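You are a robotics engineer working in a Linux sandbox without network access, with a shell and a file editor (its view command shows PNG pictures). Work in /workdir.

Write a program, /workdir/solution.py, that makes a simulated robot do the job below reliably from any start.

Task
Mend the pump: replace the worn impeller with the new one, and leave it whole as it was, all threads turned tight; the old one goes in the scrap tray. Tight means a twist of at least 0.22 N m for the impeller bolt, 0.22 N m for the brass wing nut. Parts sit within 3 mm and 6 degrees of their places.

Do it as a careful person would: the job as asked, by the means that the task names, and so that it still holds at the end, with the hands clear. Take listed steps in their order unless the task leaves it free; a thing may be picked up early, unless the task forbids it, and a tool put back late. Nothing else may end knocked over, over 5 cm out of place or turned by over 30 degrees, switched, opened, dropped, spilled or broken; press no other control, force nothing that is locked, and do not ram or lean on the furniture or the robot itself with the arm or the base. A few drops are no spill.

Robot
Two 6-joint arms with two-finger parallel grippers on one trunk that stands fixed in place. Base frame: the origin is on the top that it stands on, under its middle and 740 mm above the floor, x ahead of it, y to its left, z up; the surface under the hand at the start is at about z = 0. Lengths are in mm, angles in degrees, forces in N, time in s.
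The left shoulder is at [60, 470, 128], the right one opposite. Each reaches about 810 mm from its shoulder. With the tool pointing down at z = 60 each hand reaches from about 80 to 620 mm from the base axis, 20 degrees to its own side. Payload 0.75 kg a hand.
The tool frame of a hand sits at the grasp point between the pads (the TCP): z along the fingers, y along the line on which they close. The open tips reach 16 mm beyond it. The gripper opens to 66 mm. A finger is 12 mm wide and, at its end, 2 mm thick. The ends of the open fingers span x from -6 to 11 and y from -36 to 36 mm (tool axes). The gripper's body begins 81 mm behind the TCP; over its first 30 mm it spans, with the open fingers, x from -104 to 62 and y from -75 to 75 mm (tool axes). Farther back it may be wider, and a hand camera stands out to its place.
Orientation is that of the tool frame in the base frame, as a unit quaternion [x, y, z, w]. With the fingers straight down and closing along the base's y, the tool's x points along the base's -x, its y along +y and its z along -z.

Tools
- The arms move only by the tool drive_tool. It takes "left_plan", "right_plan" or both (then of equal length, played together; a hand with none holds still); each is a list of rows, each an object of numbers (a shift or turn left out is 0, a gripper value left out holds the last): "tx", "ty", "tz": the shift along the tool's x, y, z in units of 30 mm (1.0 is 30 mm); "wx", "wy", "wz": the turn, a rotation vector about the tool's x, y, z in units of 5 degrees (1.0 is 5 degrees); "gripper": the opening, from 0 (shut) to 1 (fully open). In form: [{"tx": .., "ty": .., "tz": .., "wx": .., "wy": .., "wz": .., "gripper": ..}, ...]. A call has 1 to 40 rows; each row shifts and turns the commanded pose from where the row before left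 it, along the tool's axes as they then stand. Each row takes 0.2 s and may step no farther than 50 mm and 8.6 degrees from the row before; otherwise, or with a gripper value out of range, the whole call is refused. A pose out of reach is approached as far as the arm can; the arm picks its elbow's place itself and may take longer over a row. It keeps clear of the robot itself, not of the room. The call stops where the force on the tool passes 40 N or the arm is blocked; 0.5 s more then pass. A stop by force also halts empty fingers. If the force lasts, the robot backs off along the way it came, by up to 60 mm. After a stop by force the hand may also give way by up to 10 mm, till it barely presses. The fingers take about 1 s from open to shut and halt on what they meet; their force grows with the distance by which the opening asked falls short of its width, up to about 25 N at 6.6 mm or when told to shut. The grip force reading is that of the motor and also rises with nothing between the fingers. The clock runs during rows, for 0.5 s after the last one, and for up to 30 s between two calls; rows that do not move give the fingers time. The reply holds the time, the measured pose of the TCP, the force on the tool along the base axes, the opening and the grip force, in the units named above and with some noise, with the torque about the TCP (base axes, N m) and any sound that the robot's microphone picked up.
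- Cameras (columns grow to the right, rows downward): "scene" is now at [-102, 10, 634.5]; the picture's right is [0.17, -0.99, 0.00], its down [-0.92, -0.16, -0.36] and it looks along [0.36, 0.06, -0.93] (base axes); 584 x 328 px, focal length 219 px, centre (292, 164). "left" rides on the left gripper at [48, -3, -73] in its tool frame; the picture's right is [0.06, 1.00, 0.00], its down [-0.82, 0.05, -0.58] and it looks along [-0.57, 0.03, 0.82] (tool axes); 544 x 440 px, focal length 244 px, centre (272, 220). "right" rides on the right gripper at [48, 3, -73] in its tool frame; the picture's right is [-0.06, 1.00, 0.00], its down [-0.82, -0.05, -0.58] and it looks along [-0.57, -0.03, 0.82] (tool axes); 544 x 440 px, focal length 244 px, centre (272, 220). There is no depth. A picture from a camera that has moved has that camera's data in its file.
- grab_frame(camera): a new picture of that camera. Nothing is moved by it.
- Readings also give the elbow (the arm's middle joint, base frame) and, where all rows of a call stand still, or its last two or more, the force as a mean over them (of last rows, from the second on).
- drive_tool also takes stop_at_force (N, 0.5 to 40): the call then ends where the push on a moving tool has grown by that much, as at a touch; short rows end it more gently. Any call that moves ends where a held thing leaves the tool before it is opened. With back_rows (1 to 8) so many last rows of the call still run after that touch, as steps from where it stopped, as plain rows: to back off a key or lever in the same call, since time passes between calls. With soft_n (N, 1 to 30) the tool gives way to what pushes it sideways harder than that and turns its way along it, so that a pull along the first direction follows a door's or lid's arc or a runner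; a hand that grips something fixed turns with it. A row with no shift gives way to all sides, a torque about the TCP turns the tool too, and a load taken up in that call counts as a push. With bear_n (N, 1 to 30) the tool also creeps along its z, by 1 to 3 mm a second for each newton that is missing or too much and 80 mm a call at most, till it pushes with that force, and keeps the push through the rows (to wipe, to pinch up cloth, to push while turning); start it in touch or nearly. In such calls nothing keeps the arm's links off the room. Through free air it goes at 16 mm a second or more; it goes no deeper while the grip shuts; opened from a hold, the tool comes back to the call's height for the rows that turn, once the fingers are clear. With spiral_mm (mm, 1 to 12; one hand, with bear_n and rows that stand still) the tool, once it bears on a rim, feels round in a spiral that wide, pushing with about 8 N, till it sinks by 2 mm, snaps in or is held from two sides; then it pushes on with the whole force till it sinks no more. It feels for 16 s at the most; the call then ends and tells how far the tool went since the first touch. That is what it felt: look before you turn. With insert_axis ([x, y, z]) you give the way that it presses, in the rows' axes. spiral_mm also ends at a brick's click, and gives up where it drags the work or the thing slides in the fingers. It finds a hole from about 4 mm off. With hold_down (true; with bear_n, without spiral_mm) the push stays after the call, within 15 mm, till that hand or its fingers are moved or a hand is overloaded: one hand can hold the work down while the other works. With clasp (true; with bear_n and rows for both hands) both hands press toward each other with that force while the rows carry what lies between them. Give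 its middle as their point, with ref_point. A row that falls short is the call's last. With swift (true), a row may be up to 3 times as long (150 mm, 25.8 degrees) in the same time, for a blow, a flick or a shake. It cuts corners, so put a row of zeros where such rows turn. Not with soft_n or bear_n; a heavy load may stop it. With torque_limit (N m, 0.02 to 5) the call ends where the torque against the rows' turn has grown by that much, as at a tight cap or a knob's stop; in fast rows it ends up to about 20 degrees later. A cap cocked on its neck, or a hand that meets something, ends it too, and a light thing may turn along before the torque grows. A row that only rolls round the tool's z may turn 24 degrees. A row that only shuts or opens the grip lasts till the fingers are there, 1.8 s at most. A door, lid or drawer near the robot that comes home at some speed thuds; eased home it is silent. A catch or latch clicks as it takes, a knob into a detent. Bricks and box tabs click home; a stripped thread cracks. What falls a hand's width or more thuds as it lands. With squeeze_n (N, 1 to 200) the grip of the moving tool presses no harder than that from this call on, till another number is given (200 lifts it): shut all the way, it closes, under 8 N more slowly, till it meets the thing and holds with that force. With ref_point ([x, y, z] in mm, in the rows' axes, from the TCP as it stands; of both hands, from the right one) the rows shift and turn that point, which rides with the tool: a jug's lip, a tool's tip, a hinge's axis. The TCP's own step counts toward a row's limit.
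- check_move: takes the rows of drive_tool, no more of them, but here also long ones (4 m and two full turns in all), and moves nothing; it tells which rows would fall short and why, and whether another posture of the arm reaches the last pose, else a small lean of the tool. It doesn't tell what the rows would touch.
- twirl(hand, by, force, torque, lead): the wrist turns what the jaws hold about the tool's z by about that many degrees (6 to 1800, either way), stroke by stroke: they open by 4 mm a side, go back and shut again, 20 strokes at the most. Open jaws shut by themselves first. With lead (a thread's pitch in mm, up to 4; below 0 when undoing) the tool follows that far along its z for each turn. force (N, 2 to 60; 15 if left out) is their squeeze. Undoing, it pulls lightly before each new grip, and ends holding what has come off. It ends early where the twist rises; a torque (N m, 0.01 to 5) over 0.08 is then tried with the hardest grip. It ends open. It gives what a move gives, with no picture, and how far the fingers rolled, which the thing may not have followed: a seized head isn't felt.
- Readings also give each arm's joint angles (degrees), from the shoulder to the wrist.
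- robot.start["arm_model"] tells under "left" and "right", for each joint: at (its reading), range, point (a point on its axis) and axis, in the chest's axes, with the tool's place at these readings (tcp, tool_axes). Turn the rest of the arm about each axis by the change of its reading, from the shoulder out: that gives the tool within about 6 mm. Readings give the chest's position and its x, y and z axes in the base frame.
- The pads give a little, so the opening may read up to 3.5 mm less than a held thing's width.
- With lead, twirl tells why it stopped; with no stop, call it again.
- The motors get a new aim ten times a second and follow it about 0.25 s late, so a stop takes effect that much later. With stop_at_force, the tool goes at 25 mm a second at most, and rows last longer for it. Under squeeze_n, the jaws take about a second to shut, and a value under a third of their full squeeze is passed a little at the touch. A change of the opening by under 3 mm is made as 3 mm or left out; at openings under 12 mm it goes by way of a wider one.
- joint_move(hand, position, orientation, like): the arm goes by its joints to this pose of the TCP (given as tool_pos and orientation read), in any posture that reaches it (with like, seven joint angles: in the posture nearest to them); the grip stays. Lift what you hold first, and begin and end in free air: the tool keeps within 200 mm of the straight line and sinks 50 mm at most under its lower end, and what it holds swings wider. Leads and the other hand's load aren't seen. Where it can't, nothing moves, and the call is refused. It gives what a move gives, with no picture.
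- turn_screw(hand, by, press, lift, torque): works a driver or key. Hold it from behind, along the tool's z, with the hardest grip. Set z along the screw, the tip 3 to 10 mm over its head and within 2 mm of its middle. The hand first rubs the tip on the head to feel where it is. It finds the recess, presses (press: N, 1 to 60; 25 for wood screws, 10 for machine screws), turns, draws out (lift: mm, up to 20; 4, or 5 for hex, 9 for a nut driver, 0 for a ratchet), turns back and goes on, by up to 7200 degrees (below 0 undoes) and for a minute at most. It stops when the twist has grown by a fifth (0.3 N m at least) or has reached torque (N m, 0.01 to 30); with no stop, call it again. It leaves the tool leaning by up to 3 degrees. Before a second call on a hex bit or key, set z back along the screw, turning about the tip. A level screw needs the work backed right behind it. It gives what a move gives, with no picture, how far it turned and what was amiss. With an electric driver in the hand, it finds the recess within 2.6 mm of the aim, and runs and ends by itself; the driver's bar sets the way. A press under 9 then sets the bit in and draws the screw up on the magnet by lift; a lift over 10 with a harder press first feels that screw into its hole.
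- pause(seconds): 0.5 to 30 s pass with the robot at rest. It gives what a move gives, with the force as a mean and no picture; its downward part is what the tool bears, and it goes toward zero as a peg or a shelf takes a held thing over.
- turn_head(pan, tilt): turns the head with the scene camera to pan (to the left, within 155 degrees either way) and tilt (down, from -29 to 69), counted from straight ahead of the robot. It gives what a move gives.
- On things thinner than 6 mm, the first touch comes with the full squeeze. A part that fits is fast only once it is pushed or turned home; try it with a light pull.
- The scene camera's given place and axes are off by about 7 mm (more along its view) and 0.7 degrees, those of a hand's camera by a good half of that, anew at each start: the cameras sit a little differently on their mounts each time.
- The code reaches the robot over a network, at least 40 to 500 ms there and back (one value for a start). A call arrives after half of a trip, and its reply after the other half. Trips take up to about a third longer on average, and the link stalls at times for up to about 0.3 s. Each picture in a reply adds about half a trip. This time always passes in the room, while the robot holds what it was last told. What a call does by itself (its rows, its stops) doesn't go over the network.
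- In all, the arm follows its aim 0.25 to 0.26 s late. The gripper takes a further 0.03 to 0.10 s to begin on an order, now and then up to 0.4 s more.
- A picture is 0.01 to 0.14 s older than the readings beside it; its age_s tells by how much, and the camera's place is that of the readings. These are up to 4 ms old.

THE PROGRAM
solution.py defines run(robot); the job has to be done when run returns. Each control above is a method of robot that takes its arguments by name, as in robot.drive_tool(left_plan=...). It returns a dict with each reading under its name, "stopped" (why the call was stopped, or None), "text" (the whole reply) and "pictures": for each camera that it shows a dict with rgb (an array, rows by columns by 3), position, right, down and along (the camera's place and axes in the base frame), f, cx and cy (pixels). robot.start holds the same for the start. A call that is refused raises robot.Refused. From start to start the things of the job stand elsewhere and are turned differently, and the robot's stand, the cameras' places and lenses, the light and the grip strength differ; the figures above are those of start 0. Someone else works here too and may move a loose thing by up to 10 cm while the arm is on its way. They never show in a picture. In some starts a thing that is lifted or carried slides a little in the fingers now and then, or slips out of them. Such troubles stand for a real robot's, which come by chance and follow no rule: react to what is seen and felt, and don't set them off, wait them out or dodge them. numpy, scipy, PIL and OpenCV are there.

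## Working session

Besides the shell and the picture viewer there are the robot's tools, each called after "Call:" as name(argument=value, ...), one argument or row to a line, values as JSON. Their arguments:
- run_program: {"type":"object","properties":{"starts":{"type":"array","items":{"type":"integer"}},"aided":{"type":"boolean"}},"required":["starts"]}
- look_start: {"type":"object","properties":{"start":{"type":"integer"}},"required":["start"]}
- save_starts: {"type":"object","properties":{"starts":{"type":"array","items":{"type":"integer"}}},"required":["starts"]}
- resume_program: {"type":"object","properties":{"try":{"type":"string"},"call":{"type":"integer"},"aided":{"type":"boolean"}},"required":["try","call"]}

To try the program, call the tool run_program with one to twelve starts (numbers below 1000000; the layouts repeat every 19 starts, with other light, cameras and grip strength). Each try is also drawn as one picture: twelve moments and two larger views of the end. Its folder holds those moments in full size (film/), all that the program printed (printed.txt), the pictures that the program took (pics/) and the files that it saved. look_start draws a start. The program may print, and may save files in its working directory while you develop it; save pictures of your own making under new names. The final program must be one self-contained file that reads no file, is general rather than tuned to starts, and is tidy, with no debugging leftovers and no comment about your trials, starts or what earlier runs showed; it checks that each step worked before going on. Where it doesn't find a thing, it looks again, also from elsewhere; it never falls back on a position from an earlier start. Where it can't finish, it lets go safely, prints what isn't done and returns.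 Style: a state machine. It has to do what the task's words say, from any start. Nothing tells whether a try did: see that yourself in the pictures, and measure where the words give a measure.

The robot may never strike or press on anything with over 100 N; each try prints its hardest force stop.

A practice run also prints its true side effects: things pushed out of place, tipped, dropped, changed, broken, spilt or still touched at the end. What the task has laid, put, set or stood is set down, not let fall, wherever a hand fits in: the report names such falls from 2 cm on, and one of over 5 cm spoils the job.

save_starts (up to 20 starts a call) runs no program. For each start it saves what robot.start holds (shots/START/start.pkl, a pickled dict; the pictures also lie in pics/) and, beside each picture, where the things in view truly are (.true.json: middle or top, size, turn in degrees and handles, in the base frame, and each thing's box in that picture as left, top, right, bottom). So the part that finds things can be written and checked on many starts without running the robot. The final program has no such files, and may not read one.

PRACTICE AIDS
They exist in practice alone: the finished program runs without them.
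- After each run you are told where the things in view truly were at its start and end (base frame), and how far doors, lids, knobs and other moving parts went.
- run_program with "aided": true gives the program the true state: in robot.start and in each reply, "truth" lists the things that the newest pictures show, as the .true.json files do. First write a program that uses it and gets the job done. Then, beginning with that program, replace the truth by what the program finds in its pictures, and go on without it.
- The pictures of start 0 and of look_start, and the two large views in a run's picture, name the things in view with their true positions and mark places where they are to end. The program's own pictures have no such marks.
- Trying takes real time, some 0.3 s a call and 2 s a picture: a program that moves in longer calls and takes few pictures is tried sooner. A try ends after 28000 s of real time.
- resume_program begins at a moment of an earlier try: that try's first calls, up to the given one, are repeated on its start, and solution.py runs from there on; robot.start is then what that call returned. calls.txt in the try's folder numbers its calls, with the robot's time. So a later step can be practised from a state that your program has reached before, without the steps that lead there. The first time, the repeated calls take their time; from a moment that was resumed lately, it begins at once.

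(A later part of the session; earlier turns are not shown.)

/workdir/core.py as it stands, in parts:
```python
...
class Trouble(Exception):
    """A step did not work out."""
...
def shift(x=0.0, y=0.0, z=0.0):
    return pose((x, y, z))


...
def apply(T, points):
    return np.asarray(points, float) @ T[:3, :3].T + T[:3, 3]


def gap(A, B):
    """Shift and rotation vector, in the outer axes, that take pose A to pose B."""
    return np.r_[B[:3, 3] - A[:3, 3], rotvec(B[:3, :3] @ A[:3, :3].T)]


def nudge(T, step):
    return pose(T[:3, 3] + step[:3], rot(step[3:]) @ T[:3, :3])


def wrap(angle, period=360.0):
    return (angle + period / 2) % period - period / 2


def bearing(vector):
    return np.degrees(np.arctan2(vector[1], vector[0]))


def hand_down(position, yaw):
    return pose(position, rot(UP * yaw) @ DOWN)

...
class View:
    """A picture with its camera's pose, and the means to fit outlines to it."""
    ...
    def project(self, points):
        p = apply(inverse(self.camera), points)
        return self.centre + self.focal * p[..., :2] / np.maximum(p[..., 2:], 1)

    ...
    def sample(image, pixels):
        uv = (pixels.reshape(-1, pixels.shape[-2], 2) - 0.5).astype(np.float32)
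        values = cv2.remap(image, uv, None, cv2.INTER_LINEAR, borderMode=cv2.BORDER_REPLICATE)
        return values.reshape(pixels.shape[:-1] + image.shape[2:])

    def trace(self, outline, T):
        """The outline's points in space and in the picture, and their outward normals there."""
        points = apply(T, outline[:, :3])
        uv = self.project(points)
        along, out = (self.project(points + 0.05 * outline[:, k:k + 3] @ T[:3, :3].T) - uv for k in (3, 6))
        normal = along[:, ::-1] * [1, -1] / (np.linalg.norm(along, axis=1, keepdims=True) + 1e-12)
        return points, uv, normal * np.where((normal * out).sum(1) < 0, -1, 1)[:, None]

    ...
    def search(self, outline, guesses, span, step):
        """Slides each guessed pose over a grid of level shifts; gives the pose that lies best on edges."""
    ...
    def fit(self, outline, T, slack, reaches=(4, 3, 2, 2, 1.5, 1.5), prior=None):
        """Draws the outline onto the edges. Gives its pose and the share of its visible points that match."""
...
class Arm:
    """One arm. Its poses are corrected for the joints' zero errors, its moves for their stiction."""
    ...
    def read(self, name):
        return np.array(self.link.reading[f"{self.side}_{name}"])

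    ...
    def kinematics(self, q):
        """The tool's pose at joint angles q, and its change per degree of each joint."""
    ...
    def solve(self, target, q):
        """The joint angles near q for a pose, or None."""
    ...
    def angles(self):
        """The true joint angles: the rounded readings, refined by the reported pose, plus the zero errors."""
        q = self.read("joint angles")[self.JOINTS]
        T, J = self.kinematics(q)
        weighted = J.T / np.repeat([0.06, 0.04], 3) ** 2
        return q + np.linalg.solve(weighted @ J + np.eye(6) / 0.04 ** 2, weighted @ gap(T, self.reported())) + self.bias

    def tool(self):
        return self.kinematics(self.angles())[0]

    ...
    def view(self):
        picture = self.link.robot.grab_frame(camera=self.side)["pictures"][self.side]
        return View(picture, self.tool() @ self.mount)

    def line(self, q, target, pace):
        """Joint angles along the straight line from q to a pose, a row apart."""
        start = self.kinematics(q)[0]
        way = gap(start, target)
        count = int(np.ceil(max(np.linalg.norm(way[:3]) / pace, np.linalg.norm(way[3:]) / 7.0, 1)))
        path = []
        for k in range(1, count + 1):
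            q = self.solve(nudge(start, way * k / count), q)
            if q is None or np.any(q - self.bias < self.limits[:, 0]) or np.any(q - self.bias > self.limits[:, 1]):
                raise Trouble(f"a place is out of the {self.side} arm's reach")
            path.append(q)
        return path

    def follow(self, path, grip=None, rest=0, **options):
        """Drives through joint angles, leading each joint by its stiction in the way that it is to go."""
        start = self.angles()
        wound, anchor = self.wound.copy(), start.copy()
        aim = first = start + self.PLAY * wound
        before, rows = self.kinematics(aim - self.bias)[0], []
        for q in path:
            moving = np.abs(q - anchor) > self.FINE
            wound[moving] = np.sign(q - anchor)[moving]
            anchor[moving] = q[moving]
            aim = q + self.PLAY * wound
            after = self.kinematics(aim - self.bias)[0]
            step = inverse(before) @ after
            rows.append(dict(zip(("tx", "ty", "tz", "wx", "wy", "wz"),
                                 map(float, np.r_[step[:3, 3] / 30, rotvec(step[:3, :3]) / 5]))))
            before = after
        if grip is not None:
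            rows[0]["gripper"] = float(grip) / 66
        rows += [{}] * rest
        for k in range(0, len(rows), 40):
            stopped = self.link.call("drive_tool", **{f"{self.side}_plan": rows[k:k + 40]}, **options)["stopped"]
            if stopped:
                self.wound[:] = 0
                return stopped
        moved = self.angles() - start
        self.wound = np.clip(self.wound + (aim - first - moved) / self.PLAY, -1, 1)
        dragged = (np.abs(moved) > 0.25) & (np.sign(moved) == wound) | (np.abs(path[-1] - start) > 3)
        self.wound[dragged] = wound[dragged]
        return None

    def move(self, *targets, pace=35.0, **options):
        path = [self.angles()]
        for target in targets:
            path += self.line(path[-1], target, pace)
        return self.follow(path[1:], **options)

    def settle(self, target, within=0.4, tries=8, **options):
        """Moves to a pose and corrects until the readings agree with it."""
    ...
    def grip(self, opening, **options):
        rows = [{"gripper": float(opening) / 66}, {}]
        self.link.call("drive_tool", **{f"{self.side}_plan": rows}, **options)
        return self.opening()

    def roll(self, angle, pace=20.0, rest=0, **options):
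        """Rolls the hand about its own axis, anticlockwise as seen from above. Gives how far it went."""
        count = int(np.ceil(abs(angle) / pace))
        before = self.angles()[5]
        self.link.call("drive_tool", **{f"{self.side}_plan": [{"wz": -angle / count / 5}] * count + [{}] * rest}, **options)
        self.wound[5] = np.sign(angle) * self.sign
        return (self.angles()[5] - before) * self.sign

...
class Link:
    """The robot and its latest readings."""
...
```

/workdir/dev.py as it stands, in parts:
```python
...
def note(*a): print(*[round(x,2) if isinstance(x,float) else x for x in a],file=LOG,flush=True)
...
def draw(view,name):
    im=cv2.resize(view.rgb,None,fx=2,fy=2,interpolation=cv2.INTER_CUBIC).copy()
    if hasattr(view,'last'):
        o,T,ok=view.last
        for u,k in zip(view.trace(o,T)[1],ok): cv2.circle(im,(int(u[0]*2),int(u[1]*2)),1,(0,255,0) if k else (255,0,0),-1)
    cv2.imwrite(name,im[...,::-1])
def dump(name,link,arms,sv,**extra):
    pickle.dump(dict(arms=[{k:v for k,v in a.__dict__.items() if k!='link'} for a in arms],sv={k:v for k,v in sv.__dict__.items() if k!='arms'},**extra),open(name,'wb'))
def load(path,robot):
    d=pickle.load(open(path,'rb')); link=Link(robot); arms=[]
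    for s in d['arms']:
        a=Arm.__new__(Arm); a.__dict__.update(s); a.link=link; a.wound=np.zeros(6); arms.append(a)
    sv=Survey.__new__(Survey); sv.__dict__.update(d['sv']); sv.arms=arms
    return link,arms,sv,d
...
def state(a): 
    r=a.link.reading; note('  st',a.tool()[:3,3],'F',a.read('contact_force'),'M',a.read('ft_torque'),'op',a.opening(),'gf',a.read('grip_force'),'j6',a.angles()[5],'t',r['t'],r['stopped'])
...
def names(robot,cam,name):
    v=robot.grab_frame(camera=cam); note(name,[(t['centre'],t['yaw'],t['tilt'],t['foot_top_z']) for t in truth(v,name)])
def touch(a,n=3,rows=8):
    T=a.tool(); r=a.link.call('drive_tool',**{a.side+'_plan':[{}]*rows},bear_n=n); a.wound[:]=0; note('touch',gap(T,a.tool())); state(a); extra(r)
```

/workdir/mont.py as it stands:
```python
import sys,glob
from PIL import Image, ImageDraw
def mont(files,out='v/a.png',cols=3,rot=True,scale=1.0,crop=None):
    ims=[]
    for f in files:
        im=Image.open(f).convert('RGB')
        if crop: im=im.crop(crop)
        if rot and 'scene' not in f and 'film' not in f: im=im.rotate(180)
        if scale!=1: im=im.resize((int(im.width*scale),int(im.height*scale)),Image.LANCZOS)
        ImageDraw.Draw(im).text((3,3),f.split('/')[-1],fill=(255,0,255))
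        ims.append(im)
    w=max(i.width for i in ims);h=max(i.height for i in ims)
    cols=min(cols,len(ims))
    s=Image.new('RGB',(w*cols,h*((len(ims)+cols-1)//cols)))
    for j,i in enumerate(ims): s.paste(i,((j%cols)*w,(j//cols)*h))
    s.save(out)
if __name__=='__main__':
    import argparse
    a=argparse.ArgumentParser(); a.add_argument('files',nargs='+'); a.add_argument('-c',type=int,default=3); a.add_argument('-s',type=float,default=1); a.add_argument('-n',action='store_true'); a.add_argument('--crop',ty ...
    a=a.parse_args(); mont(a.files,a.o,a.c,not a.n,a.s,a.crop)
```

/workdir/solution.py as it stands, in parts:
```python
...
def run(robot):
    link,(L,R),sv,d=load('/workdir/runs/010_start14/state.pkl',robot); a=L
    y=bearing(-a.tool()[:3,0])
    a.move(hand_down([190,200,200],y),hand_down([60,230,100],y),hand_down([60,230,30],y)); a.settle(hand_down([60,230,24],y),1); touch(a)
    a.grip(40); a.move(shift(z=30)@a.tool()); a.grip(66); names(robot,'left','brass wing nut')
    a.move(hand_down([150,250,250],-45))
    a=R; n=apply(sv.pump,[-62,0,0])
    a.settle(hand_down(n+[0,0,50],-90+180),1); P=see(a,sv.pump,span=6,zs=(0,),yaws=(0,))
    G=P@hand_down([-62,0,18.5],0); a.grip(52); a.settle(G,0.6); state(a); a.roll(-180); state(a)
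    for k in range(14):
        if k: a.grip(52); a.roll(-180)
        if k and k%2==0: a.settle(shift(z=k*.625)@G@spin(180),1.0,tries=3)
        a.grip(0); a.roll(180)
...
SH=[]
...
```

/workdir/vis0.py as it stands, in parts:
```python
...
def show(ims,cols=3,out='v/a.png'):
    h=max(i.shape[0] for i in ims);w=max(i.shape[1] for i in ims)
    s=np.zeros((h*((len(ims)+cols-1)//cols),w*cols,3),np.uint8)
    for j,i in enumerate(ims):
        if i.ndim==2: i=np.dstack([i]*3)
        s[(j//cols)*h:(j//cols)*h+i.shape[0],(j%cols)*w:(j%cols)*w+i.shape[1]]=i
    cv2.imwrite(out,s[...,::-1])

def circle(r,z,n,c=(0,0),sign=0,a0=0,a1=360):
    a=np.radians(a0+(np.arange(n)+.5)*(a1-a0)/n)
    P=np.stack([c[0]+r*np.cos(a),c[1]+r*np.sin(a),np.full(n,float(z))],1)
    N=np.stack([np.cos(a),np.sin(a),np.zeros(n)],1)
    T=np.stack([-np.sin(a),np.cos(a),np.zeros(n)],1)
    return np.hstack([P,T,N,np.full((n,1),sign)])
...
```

```bash
cd /workdir; python3 - <<'EOF'
s=open('core.py').read()
a=s.index("    def line(self"); b=s.index("    def follow(self")
s=s[:a]+'''    def posture(self, target):
        """The joint angles for a pose, with the elbow up, or None where the arm cannot take it."""
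        azimuth = bearing(target[:3, 3] - self.shoulder)
        turn = wrap(bearing(-target[:3, 0]) - azimuth)
        q = self.solve(target, np.array([-self.sign * azimuth, 10, 80, 0, 90, self.sign * turn]))
        if q is None:
            return None
        q[5] = wrap(q[5])
        return q if self.allows(q) else None

    def allows(self, q):
        return np.all((q - self.bias > self.limits[:, 0] + 1) & (q - self.bias < self.limits[:, 1] - 1))

    def above(self, position, turn=0.0):
        """The hand pointing down at a position, turned by so much from the middle of the wrist's range."""
        return hand_down(position, bearing(np.asarray(position) - self.shoulder) + turn)

    def turn(self):
        return self.sign * self.angles()[5]

    def line(self, q, target, pace):
        """Joint angles along the straight line from q to a pose, a row apart; the wrist rolls within its range."""
        start, end = self.kinematics(q)[0], self.posture(target)
        if end is None:
            raise Trouble(f"a place is out of the {self.side} arm's reach")
        lean = np.cross(start[:3, 2], target[:3, 2])
        lean *= np.degrees(np.arctan2(np.linalg.norm(lean), start[:3, 2] @ target[:3, 2])) / (np.linalg.norm(lean) + 1e-12)
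        way = np.r_[target[:3, 3] - start[:3, 3], lean]
        swing = np.linalg.norm(lean) + abs(end[5] - q[5] - end[0] + q[0])
        count = int(np.ceil(max(np.linalg.norm(way[:3]) / pace, swing / 6.0, 1)))
        path, first = [], q
        for k in range(1, count + 1):
            q = self.solve(nudge(start, way * k / count), q)
            if q is None or not self.allows(np.r_[q[:5], 0]):
                raise Trouble(f"a way leads out of the {self.side} arm's reach")
            path.append(np.r_[q[:5], first[5] + (end[5] - first[5]) * k / count])
        return path

'''+s[b:]
open('core.py','w').write(s)
s=open('solution.py').read()
s=s.replace("""    y=bearing(-a.tool()[:3,0])
    a.move(hand_down([190,200,200],y),hand_down([60,230,100],y),hand_down([60,230,30],y)); a.settle(hand_down([60,230,24],y),1); touch(a)""","""    y=60
    a.move(hand_down([190,200,200],y),hand_down([60,230,100],y),hand_down([60,230,30],y)); a.settle(hand_down([60,230,24],y),1); touch(a)""")
s=s.replace("    y=bearing(-a.tool()[:3,0])\n","    y=90\n")
open('solution.py','w').write(s)
EOF
cat > t7.py <<'EOF'
import os; os.chdir('/tmp')
import sys; sys.path.insert(0,'/workdir')
from dev import *
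class Rb: start=pickle.load(open('/workdir/shots/14/start.pkl','rb'))
link=Link(Rb); 
for s in ('left','right'):
    a=Arm(link,s)
    for p,t in (([190,100*a.sign,200],0),([190,100*a.sign,200],160),([60,230*a.sign,20],-160),([400,300*a.sign,20],90)):
        print(a.posture(a.above(p,t)))
    P=a.line(a.angles(),a.above([60,230*a.sign,20],-160),35); print(len(P), max(np.linalg.norm(gap(a.kinematics(x)[0],a.kinematics(y)[0])[3:]) for x,y in zip(P,P[1:])))
EOF
python3 t7.py
```

```text
[70.65  6.44 87.33 -0.   86.28 -0.04]
[ 70.64   6.41  87.36   0.01  86.19 159.94]
[  90.01   -5.89  141.07   -0.03   44.77 -160.04]
[ 26.55  16.04 110.86   0.05  53.1   89.91]
42 6.518392189921825
[70.66  6.44 87.33 -0.   86.29 -0.04]
[  70.65    6.39   87.38   -0.01   86.18 -160.05]
[ 90.    -5.91 141.09   0.03  44.79 159.91]
[ 26.59  16.01 110.9   -0.06  53.09 -90.  ]
12 6.78525674944881
```

Call:
resume_program(
  try="runs/010_start14",
  call=114,
  aided=true,
)

```text
start 14: the program ran to its end; ended at 448 s after 163 calls; force stops 0; side effects: none; picture: runs/012_start14/film.png
truly, at the start (base frame, mm): new impeller middle [122.0, -127.0, 10.0], turned -100.0 degrees; pump strainer middle [190.0, 50.0, 134.0], turned -90.0 degrees; brass wing nut middle [190.0, 112.0, 154.0], turned -90.0 degrees; brass wing nut middle [190.0, -12.0, 154.0], turned -90.0 degrees; worn impeller middle [190.0, 50.0, 108.0], turned -90.0 degrees; scrap tray top [63.0, -282.0, 4.0], turned 75.0 degrees; yellow hex key middle [259.0, -186.0, 62.0], turned 0.0 degrees; leaflet middle [446.0, 203.0, 133.0], turned -88.0 degrees; scrap tray middle [63.0, -282.0, 15.0], turned -105.0 degrees
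truly, at the end (base frame, mm): new impeller middle [122.0, -127.0, 10.0], turned -100.0 degrees; pump strainer middle [184.0, 257.0, 26.0], turned -90.0 degrees; impeller bolt middle [190.0, 50.0, 120.0], turned -90.0 degrees; brass wing nut middle [58.0, 232.0, 12.0], turned -148.0 degrees; brass wing nut middle [354.0, -276.0, 12.0], turned -114.0 degrees; worn impeller middle [190.0, 50.0, 108.0], turned -90.0 degrees; scrap tray top [63.0, -282.0, 4.0], turned 75.0 degrees; yellow hex key middle [259.0, -186.0, 62.0], turned 0.0 degrees; leaflet middle [446.0, 203.0, 133.0], turned -88.0 degrees; scrap tray middle [63.0, -282.0, 15.0], turned -105.0 degrees
```

```bash
cd /workdir; cat runs/012_start14/log.txt | tr -s ' ' | grep -v "TEXT \[\]" | cut -c1-220 | grep -v "^None" | head -60; python3 mont.py $(ls runs/012_start14/pics/*.png | tail -9)
```

```text
 settle 1 [ 0.14 -0.24 0.79 0.32 0.14 -0.38]
touch [-0.07 0.67 -5.39 -0.01 0.01 -0. ]
 st [ 59.79 230.91 17.81] F [-0.8 0.1 15.9] M [ 0.31 -0.05 -0.03] op 14.6 gf 32.8 j6 150.62 t 196.6 None
 TEXT ["left joints allow a turn about the tool's z of: [320.0, -20.0]"]
brass wing nut [([58.0, 232.0, 12.0], -148.0, 0, [0.0, 24.0]), ([190.0, -12.0, 154.0], -90.0, 0, [142.0, 166.0])]
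 settle 7 [ 0.14 1.03 0.49 0.08 -0.03 -0.03]
seen 0.74 [192.46 51.98 142.01] [ 0.39 -0.38 89.92]
 settle 7 [ 0.35 -0.63 0.47 -0.1 0.16 -0.11]
 st [192.02 -9.55 159.5 ] F [ 2.8 10.7 7.4] M [-0.04 0.06 -0.02] op 51.9 gf 0.1 j6 -16.06 t 223.6 None
 st [192.73 -11.86 159.54] F [1.2 0.4 6.3] M [-0.2 0.23 0.06] op 52.0 gf 0.0 j6 163.11 t 226.1 None
 settle 2 [-0.18 -0.05 -0.97 -0.11 0.04 0.23]
 settle 2 [ 0.65 -0.59 -0.33 -0.13 -0.16 -0.04]
 settle 2 [-0.14 -0.6 -0.96 -0.01 0.04 0.21]
 settle 2 [-0.07 -0.29 0.67 -0.05 -0.14 -0.06]
 settle 2 [ 0.73 0.02 1.55 0.06 -0.11 0.07]
 settle 2 [ 0.01 -0.4 -2.41 -0.17 0.13 -0.17]
 st [192.76 -11.57 185.3 ] F [-0.3 -4.9 -8. ] M [ 0.25 -0.14 0.01] op 14.6 gf 33.2 j6 -16.28 t 360.6 None
brass wing nut [([58.0, 232.0, 12.0], -148.0, 0, [0.0, 24.0]), ([190.0, -10.0, 175.0], -115.0, 1, [163.0, 188.0])]
 settle 4 [-0.12 -0.04 0.53 0.09 -0.08 0.13]
touch [ 5.89 4.1 0.59 1.11 -1.77 0.13]
 st [ 356. -275.86 24.06] F [4.1 2.2 2.6] M [-0.14 0.25 -0.01] op 14.6 gf 33.1 j6 -56.61 t 370.6 None
 TEXT ["right joints allow a turn about the tool's z of: [230.0, -120.0]"]
brass wing nut [([58.0, 232.0, 12.0], -148.0, 0, [0.0, 24.0]), ([354.0, -276.0, 12.0], -114.0, 0, [0.0, 24.0])]
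 settle 2 [-0.79 0.51 0.26 -0.09 -0.06 0.29]
seen 0.84 [194.73 52.99 142.89] [-0.35 -0.42 89.67]
 settle 7 [ 0.18 0. 0.14 0.02 -0.12 -0.08]
 st [193.29 52.68 162.46] F [ 1.2 -3.2 0.2] M [0.09 0.09 0.01] op 31.1 gf 33.4 j6 -17.89 t 390.4 None
 st [193.09 53.2 168.54] F [-1.1 1.6 -9. ] M [-0.36 0.02 0.01] op 31.1 gf 32.7 j6 -17.82 t 392.0 None
 st [193.18 53.4 177.06] F [-0.9 1. -9.1] M [-0.3 -0.03 -0.02] op 31.1 gf 33.2 j6 -17.84 t 393.3 None
 st [192.85 53.15 187.46] F [ 0. 0.6 -10.1] M [-0.31 -0.05 -0.03] op 31.1 gf 33.2 j6 -17.83 t 394.6 None
 st [193.02 53.39 195.63] F [ 0. 0.2 -10.1] M [-0.3 -0.04 0.02] op 31.1 gf 32.8 j6 -17.85 t 395.9 None
 st [192.55 53. 206.78] F [-0.5 1.3 -9.6] M [-0.29 -0.03 0.02] op 31.1 gf 33.1 j6 -17.83 t 397.2 None
pump strainer [([189.0, 51.0, 179.0], -90.0, 0, [152.0, 205.0])]
 settle 1 [-0.33 0.32 0.09 -0.12 0.18 0.33]
touch [ 0.44 -0.85 -4.76 -0.03 -0.17 -0.1 ]
 st [185.77 258.84 53.14] F [ 2.4 -0.1 14.9] M [ 0.23 0.43 -0.01] op 31.1 gf 33.3 j6 -30.67 t 403.8 None
 TEXT ["left joints allow a turn about the tool's z of: [140.0, -200.0]"]
pump strainer [([184.0, 257.0, 26.0], -90.0, 0, [0.0, 52.0])]
 settle 2 [ 0.14 0.82 -0.55 -0.26 0.06 -0.01]
 settle 1 [ 0.79 -0.31 0.45 -0.14 -0.08 0. ]
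 settle 2 [ 0.1 0.22 1.35 -0.04 -0.14 -0.27]
 settle 2 [-0.91 0.28 -0.73 0.09 0.26 -0.04]
 settle 2 [ 0.98 -0.39 0.95 -0.31 -0.22 0.03]
```

View /workdir/v/a.png

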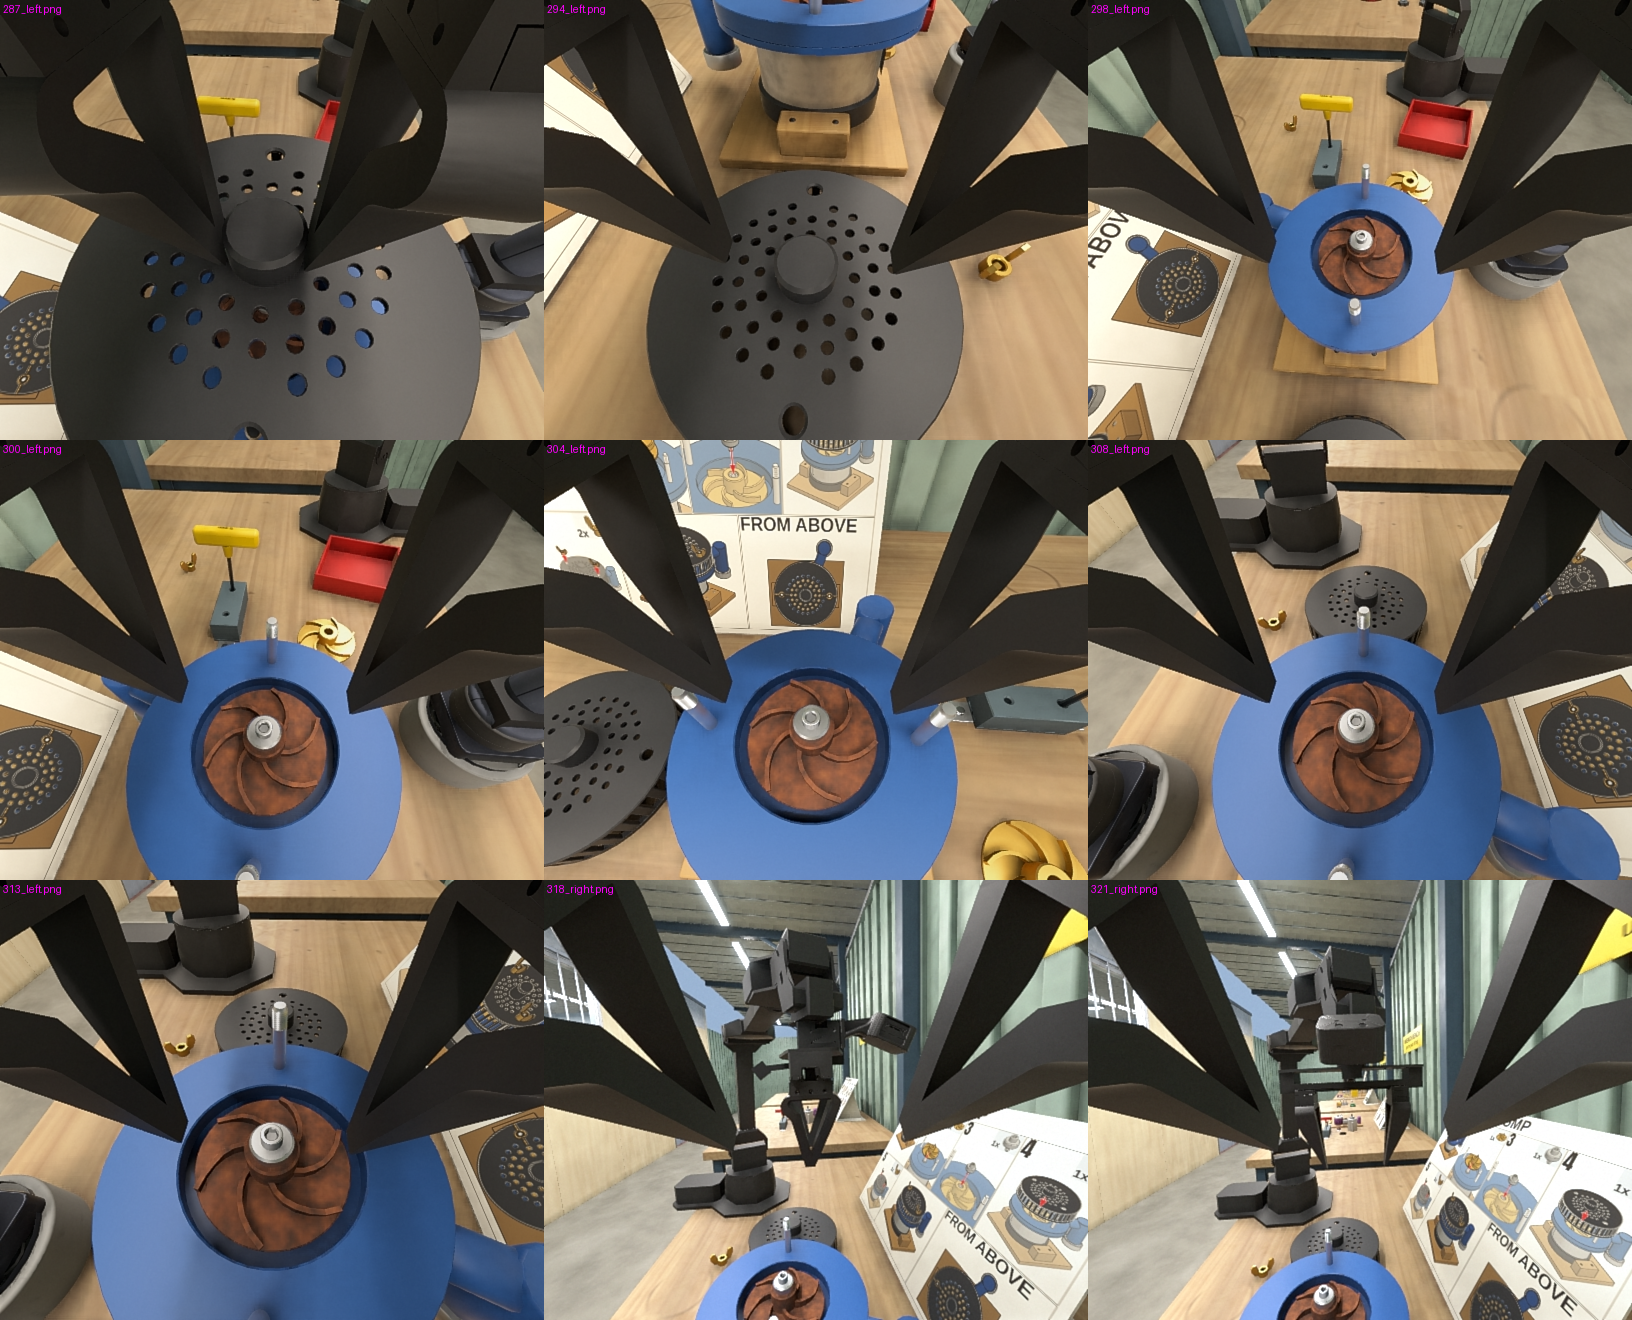

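```bash
cd /workdir; export OMP_NUM_THREADS=1; cat > t8.py <<'EOF'
import os; os.chdir('/tmp')
import sys; sys.path.insert(0,'/workdir')
from dev import *
os.chdir('/workdir')
from vis0 import show
d=pickle.load(open('runs/012_start14/state.pkl','rb')); SH=d['shots']; P=d['sv']['pump']
print([t for t in SH[2][3] if 'bolt' in t['name']])
H=np.vstack([circle(82,0,120),circle(46,0,80)])
V=[]
for pic,cam,tool,_ in SH[:5]:
    v=View(pic,cam); T=P@shift(z=-34)
    T=v.search(H,[T],8,.5); T,s=v.fit(H,T,[5,5,1,.5,.5,.5],reaches=(6,5,4,3)); print(s,gap(P,T)); V.append((v,T))
ims=[]
for v,T in (V[1],V[2],V[4]):
    u=v.project(apply(T,[0,0,8])).astype(int)
    ims.append(cv2.resize(v.rgb[u[1]-45:u[1]+45,u[0]-45:u[0]+45],None,fx=6,fy=6,interpolation=cv2.INTER_CUBIC))
ims.append(cv2.resize(SH[5][0]['rgb'][::-1,::-1][40:310,180:380],None,fx=2,fy=2))
ims.append(cv2.resize(SH[6][0]['rgb'][::-1,::-1][40:310,160:360],None,fx=2,fy=2))
ims.append(cv2.resize(SH[4][0]['rgb'][::-1,::-1][110:200,235:325],None,fx=6,fy=6,interpolation=cv2.INTER_CUBIC))
show(ims)
pickle.dump([(v.rgb,v.camera,T) for v,T in V],open('v/open14.pkl','wb'))
EOF
python3 t8.py
```

```text
[{'name': 'impeller bolt', 'centre': [190.0, 50.0, 120.0], 'size': [20.0, 20.0, 22.0], 'yaw': -90.0, 'tilt': 0, 'foot_top_z': [109.0, 131.0]}]
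0.67 [  0.3    3.28 -31.43  -0.58  -0.02  -0.  ]
0.6228571428571429 [  1.01   2.85 -30.28   0.14   0.06   0.  ]
0.5885714285714285 [ -0.8   -0.25 -30.91  -0.25  -0.26   0.  ]
0.6264367816091954 [  1.95  -2.06 -30.75  -0.13  -0.26  -0.  ]
0.47953216374269003 [  1.61  -1.13 -32.98   0.73  -0.23   0.  ]
```

View /workdir/v/a.png

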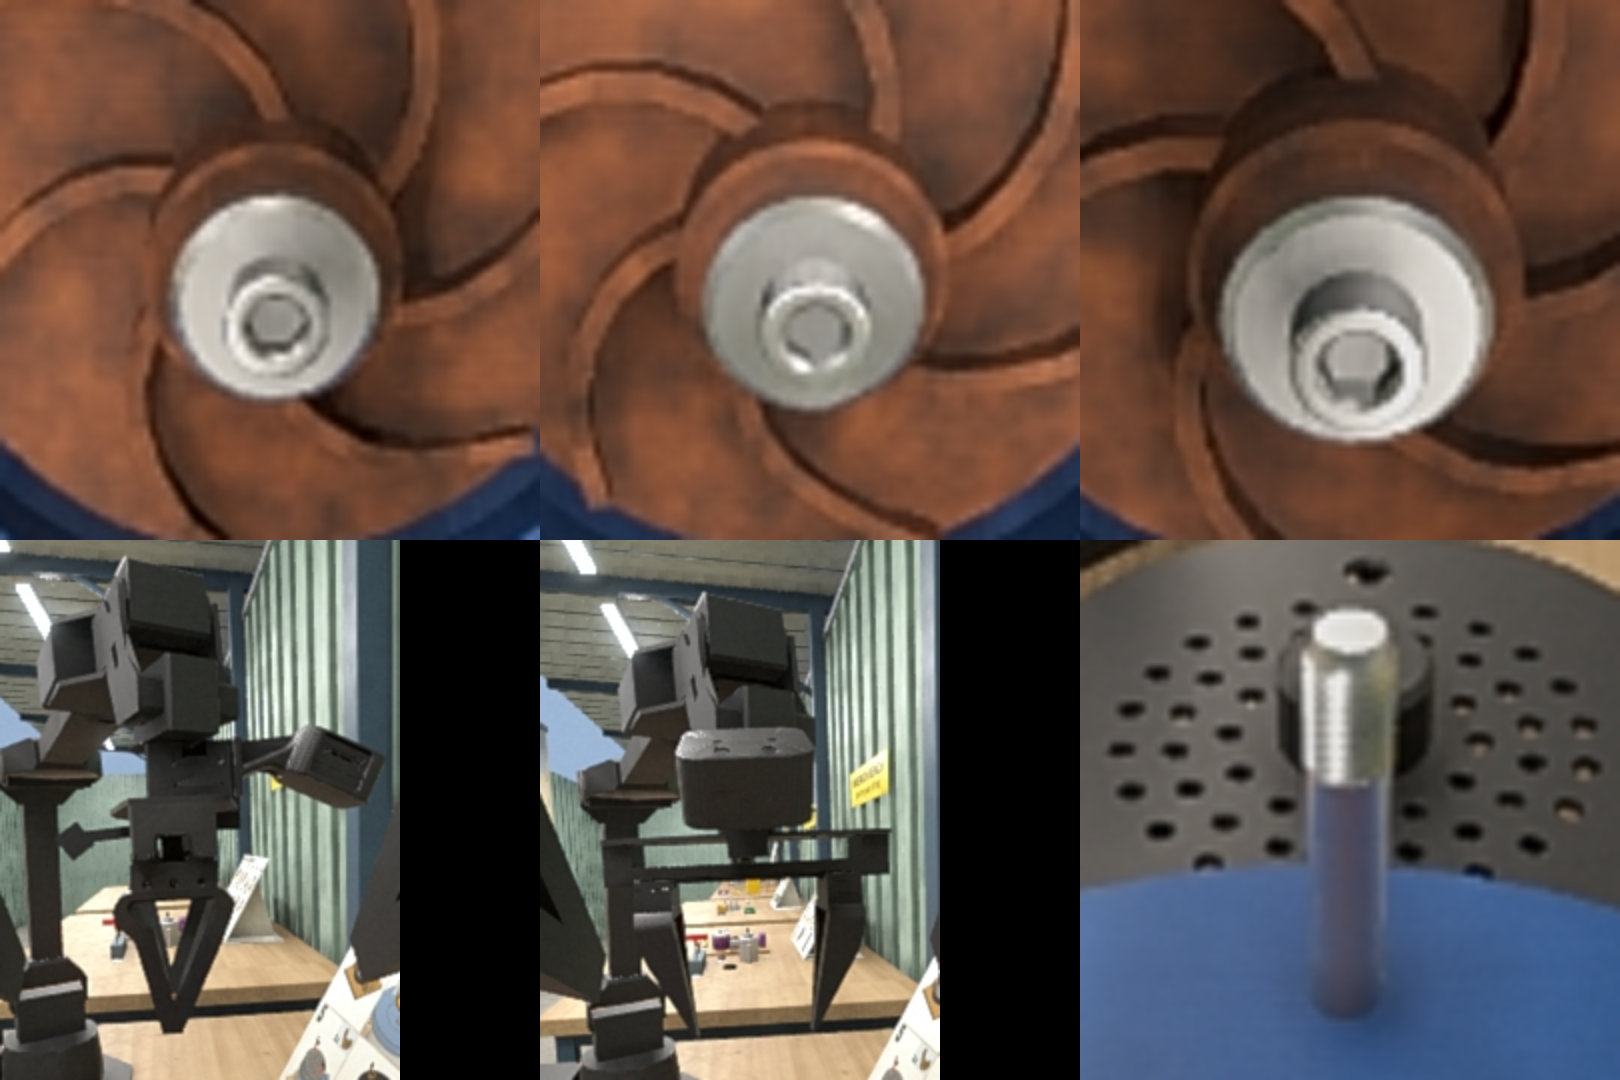

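```bash
cd /workdir; export OMP_NUM_THREADS=1; cat > t9.py <<'EOF'
import os; os.chdir('/tmp')
import sys; sys.path.insert(0,'/workdir')
from dev import *
os.chdir('/workdir')
from vis0 import show
d=pickle.load(open('runs/012_start14/state.pkl','rb')); SH=d['shots']; P=d['sv']['pump']
def best(V,rs,zs,pol=0,c=(0,0)):
    S=np.zeros((len(rs),len(zs)))
    for v,T in V:
        for i,r in enumerate(rs):
            for j,z in enumerate(zs):
                o=circle(r,z,60,c); _,uv,n=v.trace(o,T); a=v.sample(v.log,uv+.5*n)-v.sample(v.log,uv-.5*n)
                S[i,j]+=(np.minimum(np.sqrt((a**2).mean(1)),.25)*v.sample(v.clear,uv)).mean()
    i,j=np.unravel_index(S.argmax(),S.shape); return round(rs[i],2),round(zs[j],2),round(S.max(),3)
if __name__=='__main__':
  for ro,ri in ((84,46),(84,45),(85,46),(85,45),(84,47),(85,47),(86,47),(86,46)):
    H=np.vstack([circle(ro,0,120),circle(ri,0,80)]); V=[]; out=[]
    for pic,cam,tool,_ in SH[:5]:
        v=View(pic,cam); T=P@shift(z=-34)
        T=v.search(H,[T],6,.5); T,s=v.fit(H,T,[5,5,3,.5,.5,.5]); out.append(np.r_[s,gap(P,T)[2]]); V.append((v,T))
    print(ro,ri,np.array(out).T.ravel(),best(V,np.arange(43,49,.1),[0]))
EOF
python3 t9.py
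cat > solution.py <<'EOF'
import sys; sys.path.insert(0,'/workdir')
from dev import *
H=np.vstack([circle(84,0,120),circle(46,0,80),circle(10,16,40)])
def run(robot):
    link,(L,R),sv,d=load('/workdir/runs/012_start14/state.pkl',robot); a=L
    c=sv.pump[:3,3]-[0,0,34]
    a.move(a.above(c+[0,0,90],-90)); a.settle(a.above(c+[0,0,50],-90),1,tries=3)
    v=a.view(); T=v.search(H,[sv.pump@shift(z=-34)],6,.5); T,s=v.fit(H,T,[5,5,1,.5,.5,.5]); note(s,T[:3,3]); draw(v,'fit.png')
    G=a.above(T[:3,3]+[0,0,10+16.5],-90); a.grip(40); a.settle(G,.6); state(a); a.grip(0); state(a); names(robot,'left','impeller bolt')
    dump('state.pkl',link,[L,R],sv,G=G)
    for k in range(8):
        a.roll(6,pace=2,rest=2); state(a)
    names(robot,'left','impeller bolt')
    a.roll(90,pace=10,rest=2); state(a); names(robot,'left','impeller bolt')
    for k in range(10):
        a.roll(-12,pace=3,rest=2); state(a)
    names(robot,'left','impeller bolt')
EOF
```

```text
84 46 [  0.72   0.68   0.66   0.7    0.68 -34.45 -33.54 -34.06 -33.85 -33.73] (np.float64(46.3), 0, np.float64(1.09))
84 45 [  0.48   0.48   0.51   0.51   0.46 -33.51 -33.83 -34.09 -34.11 -33.86] (np.float64(46.4), 0, np.float64(0.999))
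85 46 [  0.52   0.39   0.45   0.43   0.5  -35.33 -34.68 -32.82 -34.27 -33.57] (np.float64(46.4), 0, np.float64(1.002))
85 45 [  0.39   0.35   0.4    0.41   0.4  -33.94 -34.34 -34.13 -33.17 -34.19] (np.float64(47.2), 0, np.float64(0.634))
84 47 [  0.7    0.71   0.65   0.71   0.57 -35.46 -33.9  -34.3  -34.17 -33.81] (np.float64(46.5), 0, np.float64(1.114))
85 47 [  0.77   0.82   0.82   0.8    0.73 -37.25 -35.66 -35.84 -35.82 -35.25] (np.float64(47.1), 0, np.float64(1.122))
86 47 [  0.66   0.48   0.58   0.54   0.46 -37.34 -36.51 -35.95 -36.09 -34.85] (np.float64(47.2), 0, np.float64(1.105))
86 46 [  0.49   0.35   0.47   0.31   0.33 -37.18 -35.29 -32.88 -34.23 -33.65] (np.float64(46.4), 0, np.float64(0.871))
```

Call:
resume_program(
  try="runs/012_start14",
  call=277,
  aided=true,
)

```text
start 14: the program ran to its end; ended at 498 s after 35 calls; force stops 0; side effects: pump bolt is still touched; picture: runs/013_start14/film.png
truly, at the start (base frame, mm): new impeller middle [122.0, -127.0, 10.0], turned -100.0 degrees; pump strainer middle [190.0, 50.0, 134.0], turned -90.0 degrees; brass wing nut middle [190.0, 112.0, 154.0], turned -90.0 degrees; brass wing nut middle [190.0, -12.0, 154.0], turned -90.0 degrees; worn impeller middle [190.0, 50.0, 108.0], turned -90.0 degrees; scrap tray top [63.0, -282.0, 4.0], turned 75.0 degrees; yellow hex key middle [259.0, -186.0, 62.0], turned 0.0 degrees; leaflet middle [446.0, 203.0, 133.0], turned -88.0 degrees; scrap tray middle [63.0, -282.0, 15.0], turned -105.0 degrees
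truly, at the end (base frame, mm): new impeller middle [122.0, -127.0, 10.0], turned -100.0 degrees; pump strainer middle [185.0, 257.0, 26.0], turned -90.0 degrees; impeller bolt middle [190.0, 50.0, 120.0], turned -82.0 degrees; brass wing nut middle [58.0, 232.0, 12.0], turned -148.0 degrees; brass wing nut middle [354.0, -276.0, 12.0], turned -113.0 degrees; worn impeller middle [190.0, 50.0, 108.0], turned -90.0 degrees; scrap tray top [63.0, -282.0, 4.0], turned 75.0 degrees; yellow hex key middle [259.0, -186.0, 62.0], turned 0.0 degrees; leaflet middle [446.0, 203.0, 133.0], turned -88.0 degrees; scrap tray middle [63.0, -282.0, 15.0], turned -105.0 degrees
```

```bash
cd /workdir && cat runs/013_start14/log.txt && ls runs/013_start14
```

```text
    settle 2 [-0.13  0.05  0.94 -0.26  0.14 -0.04]
0.66 [194.45  51.37 108.72]
    settle 5 [-0.02  0.08 -0.09 -0.09  0.11 -0.1 ]
  st [194.47  51.29 135.3 ] F [ 0.6  2.6 -5.6] M [ 0.24  0.14 -0.01] op 40.0 gf 0.1 j6 -89.84 t 460.2 None
  st [194.16  51.47 136.08] F [ 2.3 -6.8  0.4] M [0.41 0.21 0.02] op 18.5 gf 33.1 j6 -89.82 t 461.7 None
impeller bolt [([190.0, 50.0, 120.0], -90.0, 0, [109.0, 131.0])]
  st [194.05  51.58 136.09] F [ 0.4 -0.6  0.2] M [ 0.39  0.21 -0.08] op 18.5 gf 33.5 j6 -84.37 t 463.7 None
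  st [194.05  51.56 136.2 ] F [-1.1  3.   0.7] M [ 0.09 -0.1  -0.21] op 18.5 gf 32.9 j6 -79.09 t 465.5 None
  st [193.87  51.45 136.3 ] F [ 1.1 -1.3 -0.5] M [ 0.39  0.16 -0.13] op 18.4 gf 32.9 j6 -72.35 t 467.2 None
  st [193.27  51.26 136.49] F [ 0.3 -0.3  1.7] M [ 0.25  0.17 -0.17] op 18.4 gf 32.8 j6 -66.7 t 468.9 None
  st [192.97  50.98 136.47] F [ 1.4 -5.7 -0.1] M [ 0.37  0.26 -0.22] op 18.5 gf 33.4 j6 -60.84 t 470.6 None
  st [192.87  50.75 136.66] F [-2.7  7.7 -4.9] M [-0.27  0.   -0.14] op 18.5 gf 32.9 j6 -54.68 t 472.3 None
  st [192.76  50.25 136.79] F [-1.2  0.9 -0.7] M [-0.1   0.09 -0.15] op 18.4 gf 32.8 j6 -48.5 t 474.0 None
  st [192.89  50.16 136.99] F [-1.5  3.9 -1.7] M [-0.08  0.13 -0.17] op 18.4 gf 32.9 j6 -42.38 t 475.6 None
impeller bolt [([190.0, 50.0, 120.0], -81.0, 0, [109.0, 131.0])]
  st [195.86  50.14 137.68] F [-0.7  5.3 -1.3] M [-0.28  0.   -0.16] op 18.4 gf 32.5 j6 47.52 t 478.8 None
impeller bolt [([190.0, 50.0, 120.0], -80.0, 0, [109.0, 131.0])]
  st [195.37  49.84 137.88] F [ 0.2 -0.4  0.5] M [0.02 0.07 0.24] op 18.4 gf 32.7 j6 37.24 t 480.9 None
  st [195.19  49.79 138.17] F [-0.3  0.9 -5.7] M [-0.02  0.1   0.25] op 18.4 gf 33.2 j6 25.15 t 482.9 None
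  st [194.48  49.79 138.36] F [ 0.7 -4.3 -3.6] M [0.21 0.13 0.18] op 18.4 gf 33.4 j6 12.88 t 484.9 None
  st [194.18  49.55 138.67] F [ 0.4 -1.5 -4.7] M [-0.11 -0.15  0.22] op 18.4 gf 32.8 j6 0.93 t 486.8 None
  st [193.68  49.2  138.69] F [ 1.4 -4.  -4. ] M [0.16 0.07 0.19] op 18.4 gf 33.6 j6 -10.71 t 488.7 None
  st [193.29  49.07 138.9 ] F [ 1.2 -4.8 -4.8] M [0.15 0.09 0.19] op 18.4 gf 32.9 j6 -22.67 t 490.6 None
  st [192.88  48.79 139.18] F [-0.9  1.9 -4.6] M [-0.12  0.04  0.12] op 18.4 gf 32.9 j6 -34.99 t 492.4 None
  st [192.12  48.47 139.17] F [-1.4 -1.7 -3.1] M [0.11 0.05 0.25] op 18.5 gf 33.1 j6 -46.84 t 494.3 None
  st [190.93  48.22 139.19] F [-0.1 -3.4 -2.1] M [0.24 0.25 0.23] op 18.4 gf 33.0 j6 -58.94 t 496.2 None
  st [188.8   47.94 139.47] F [ -0.8 -10.    4.1] M [0.4  0.26 0.35] op 18.5 gf 32.7 j6 -70.46 t 498.1 None
impeller bolt [([190.0, 50.0, 120.0], -82.0, 0, [109.0, 131.0])]
calls.txt
film
film.png
fit.png
log.txt
pics
printed.txt
solution.py
state.pkl
```

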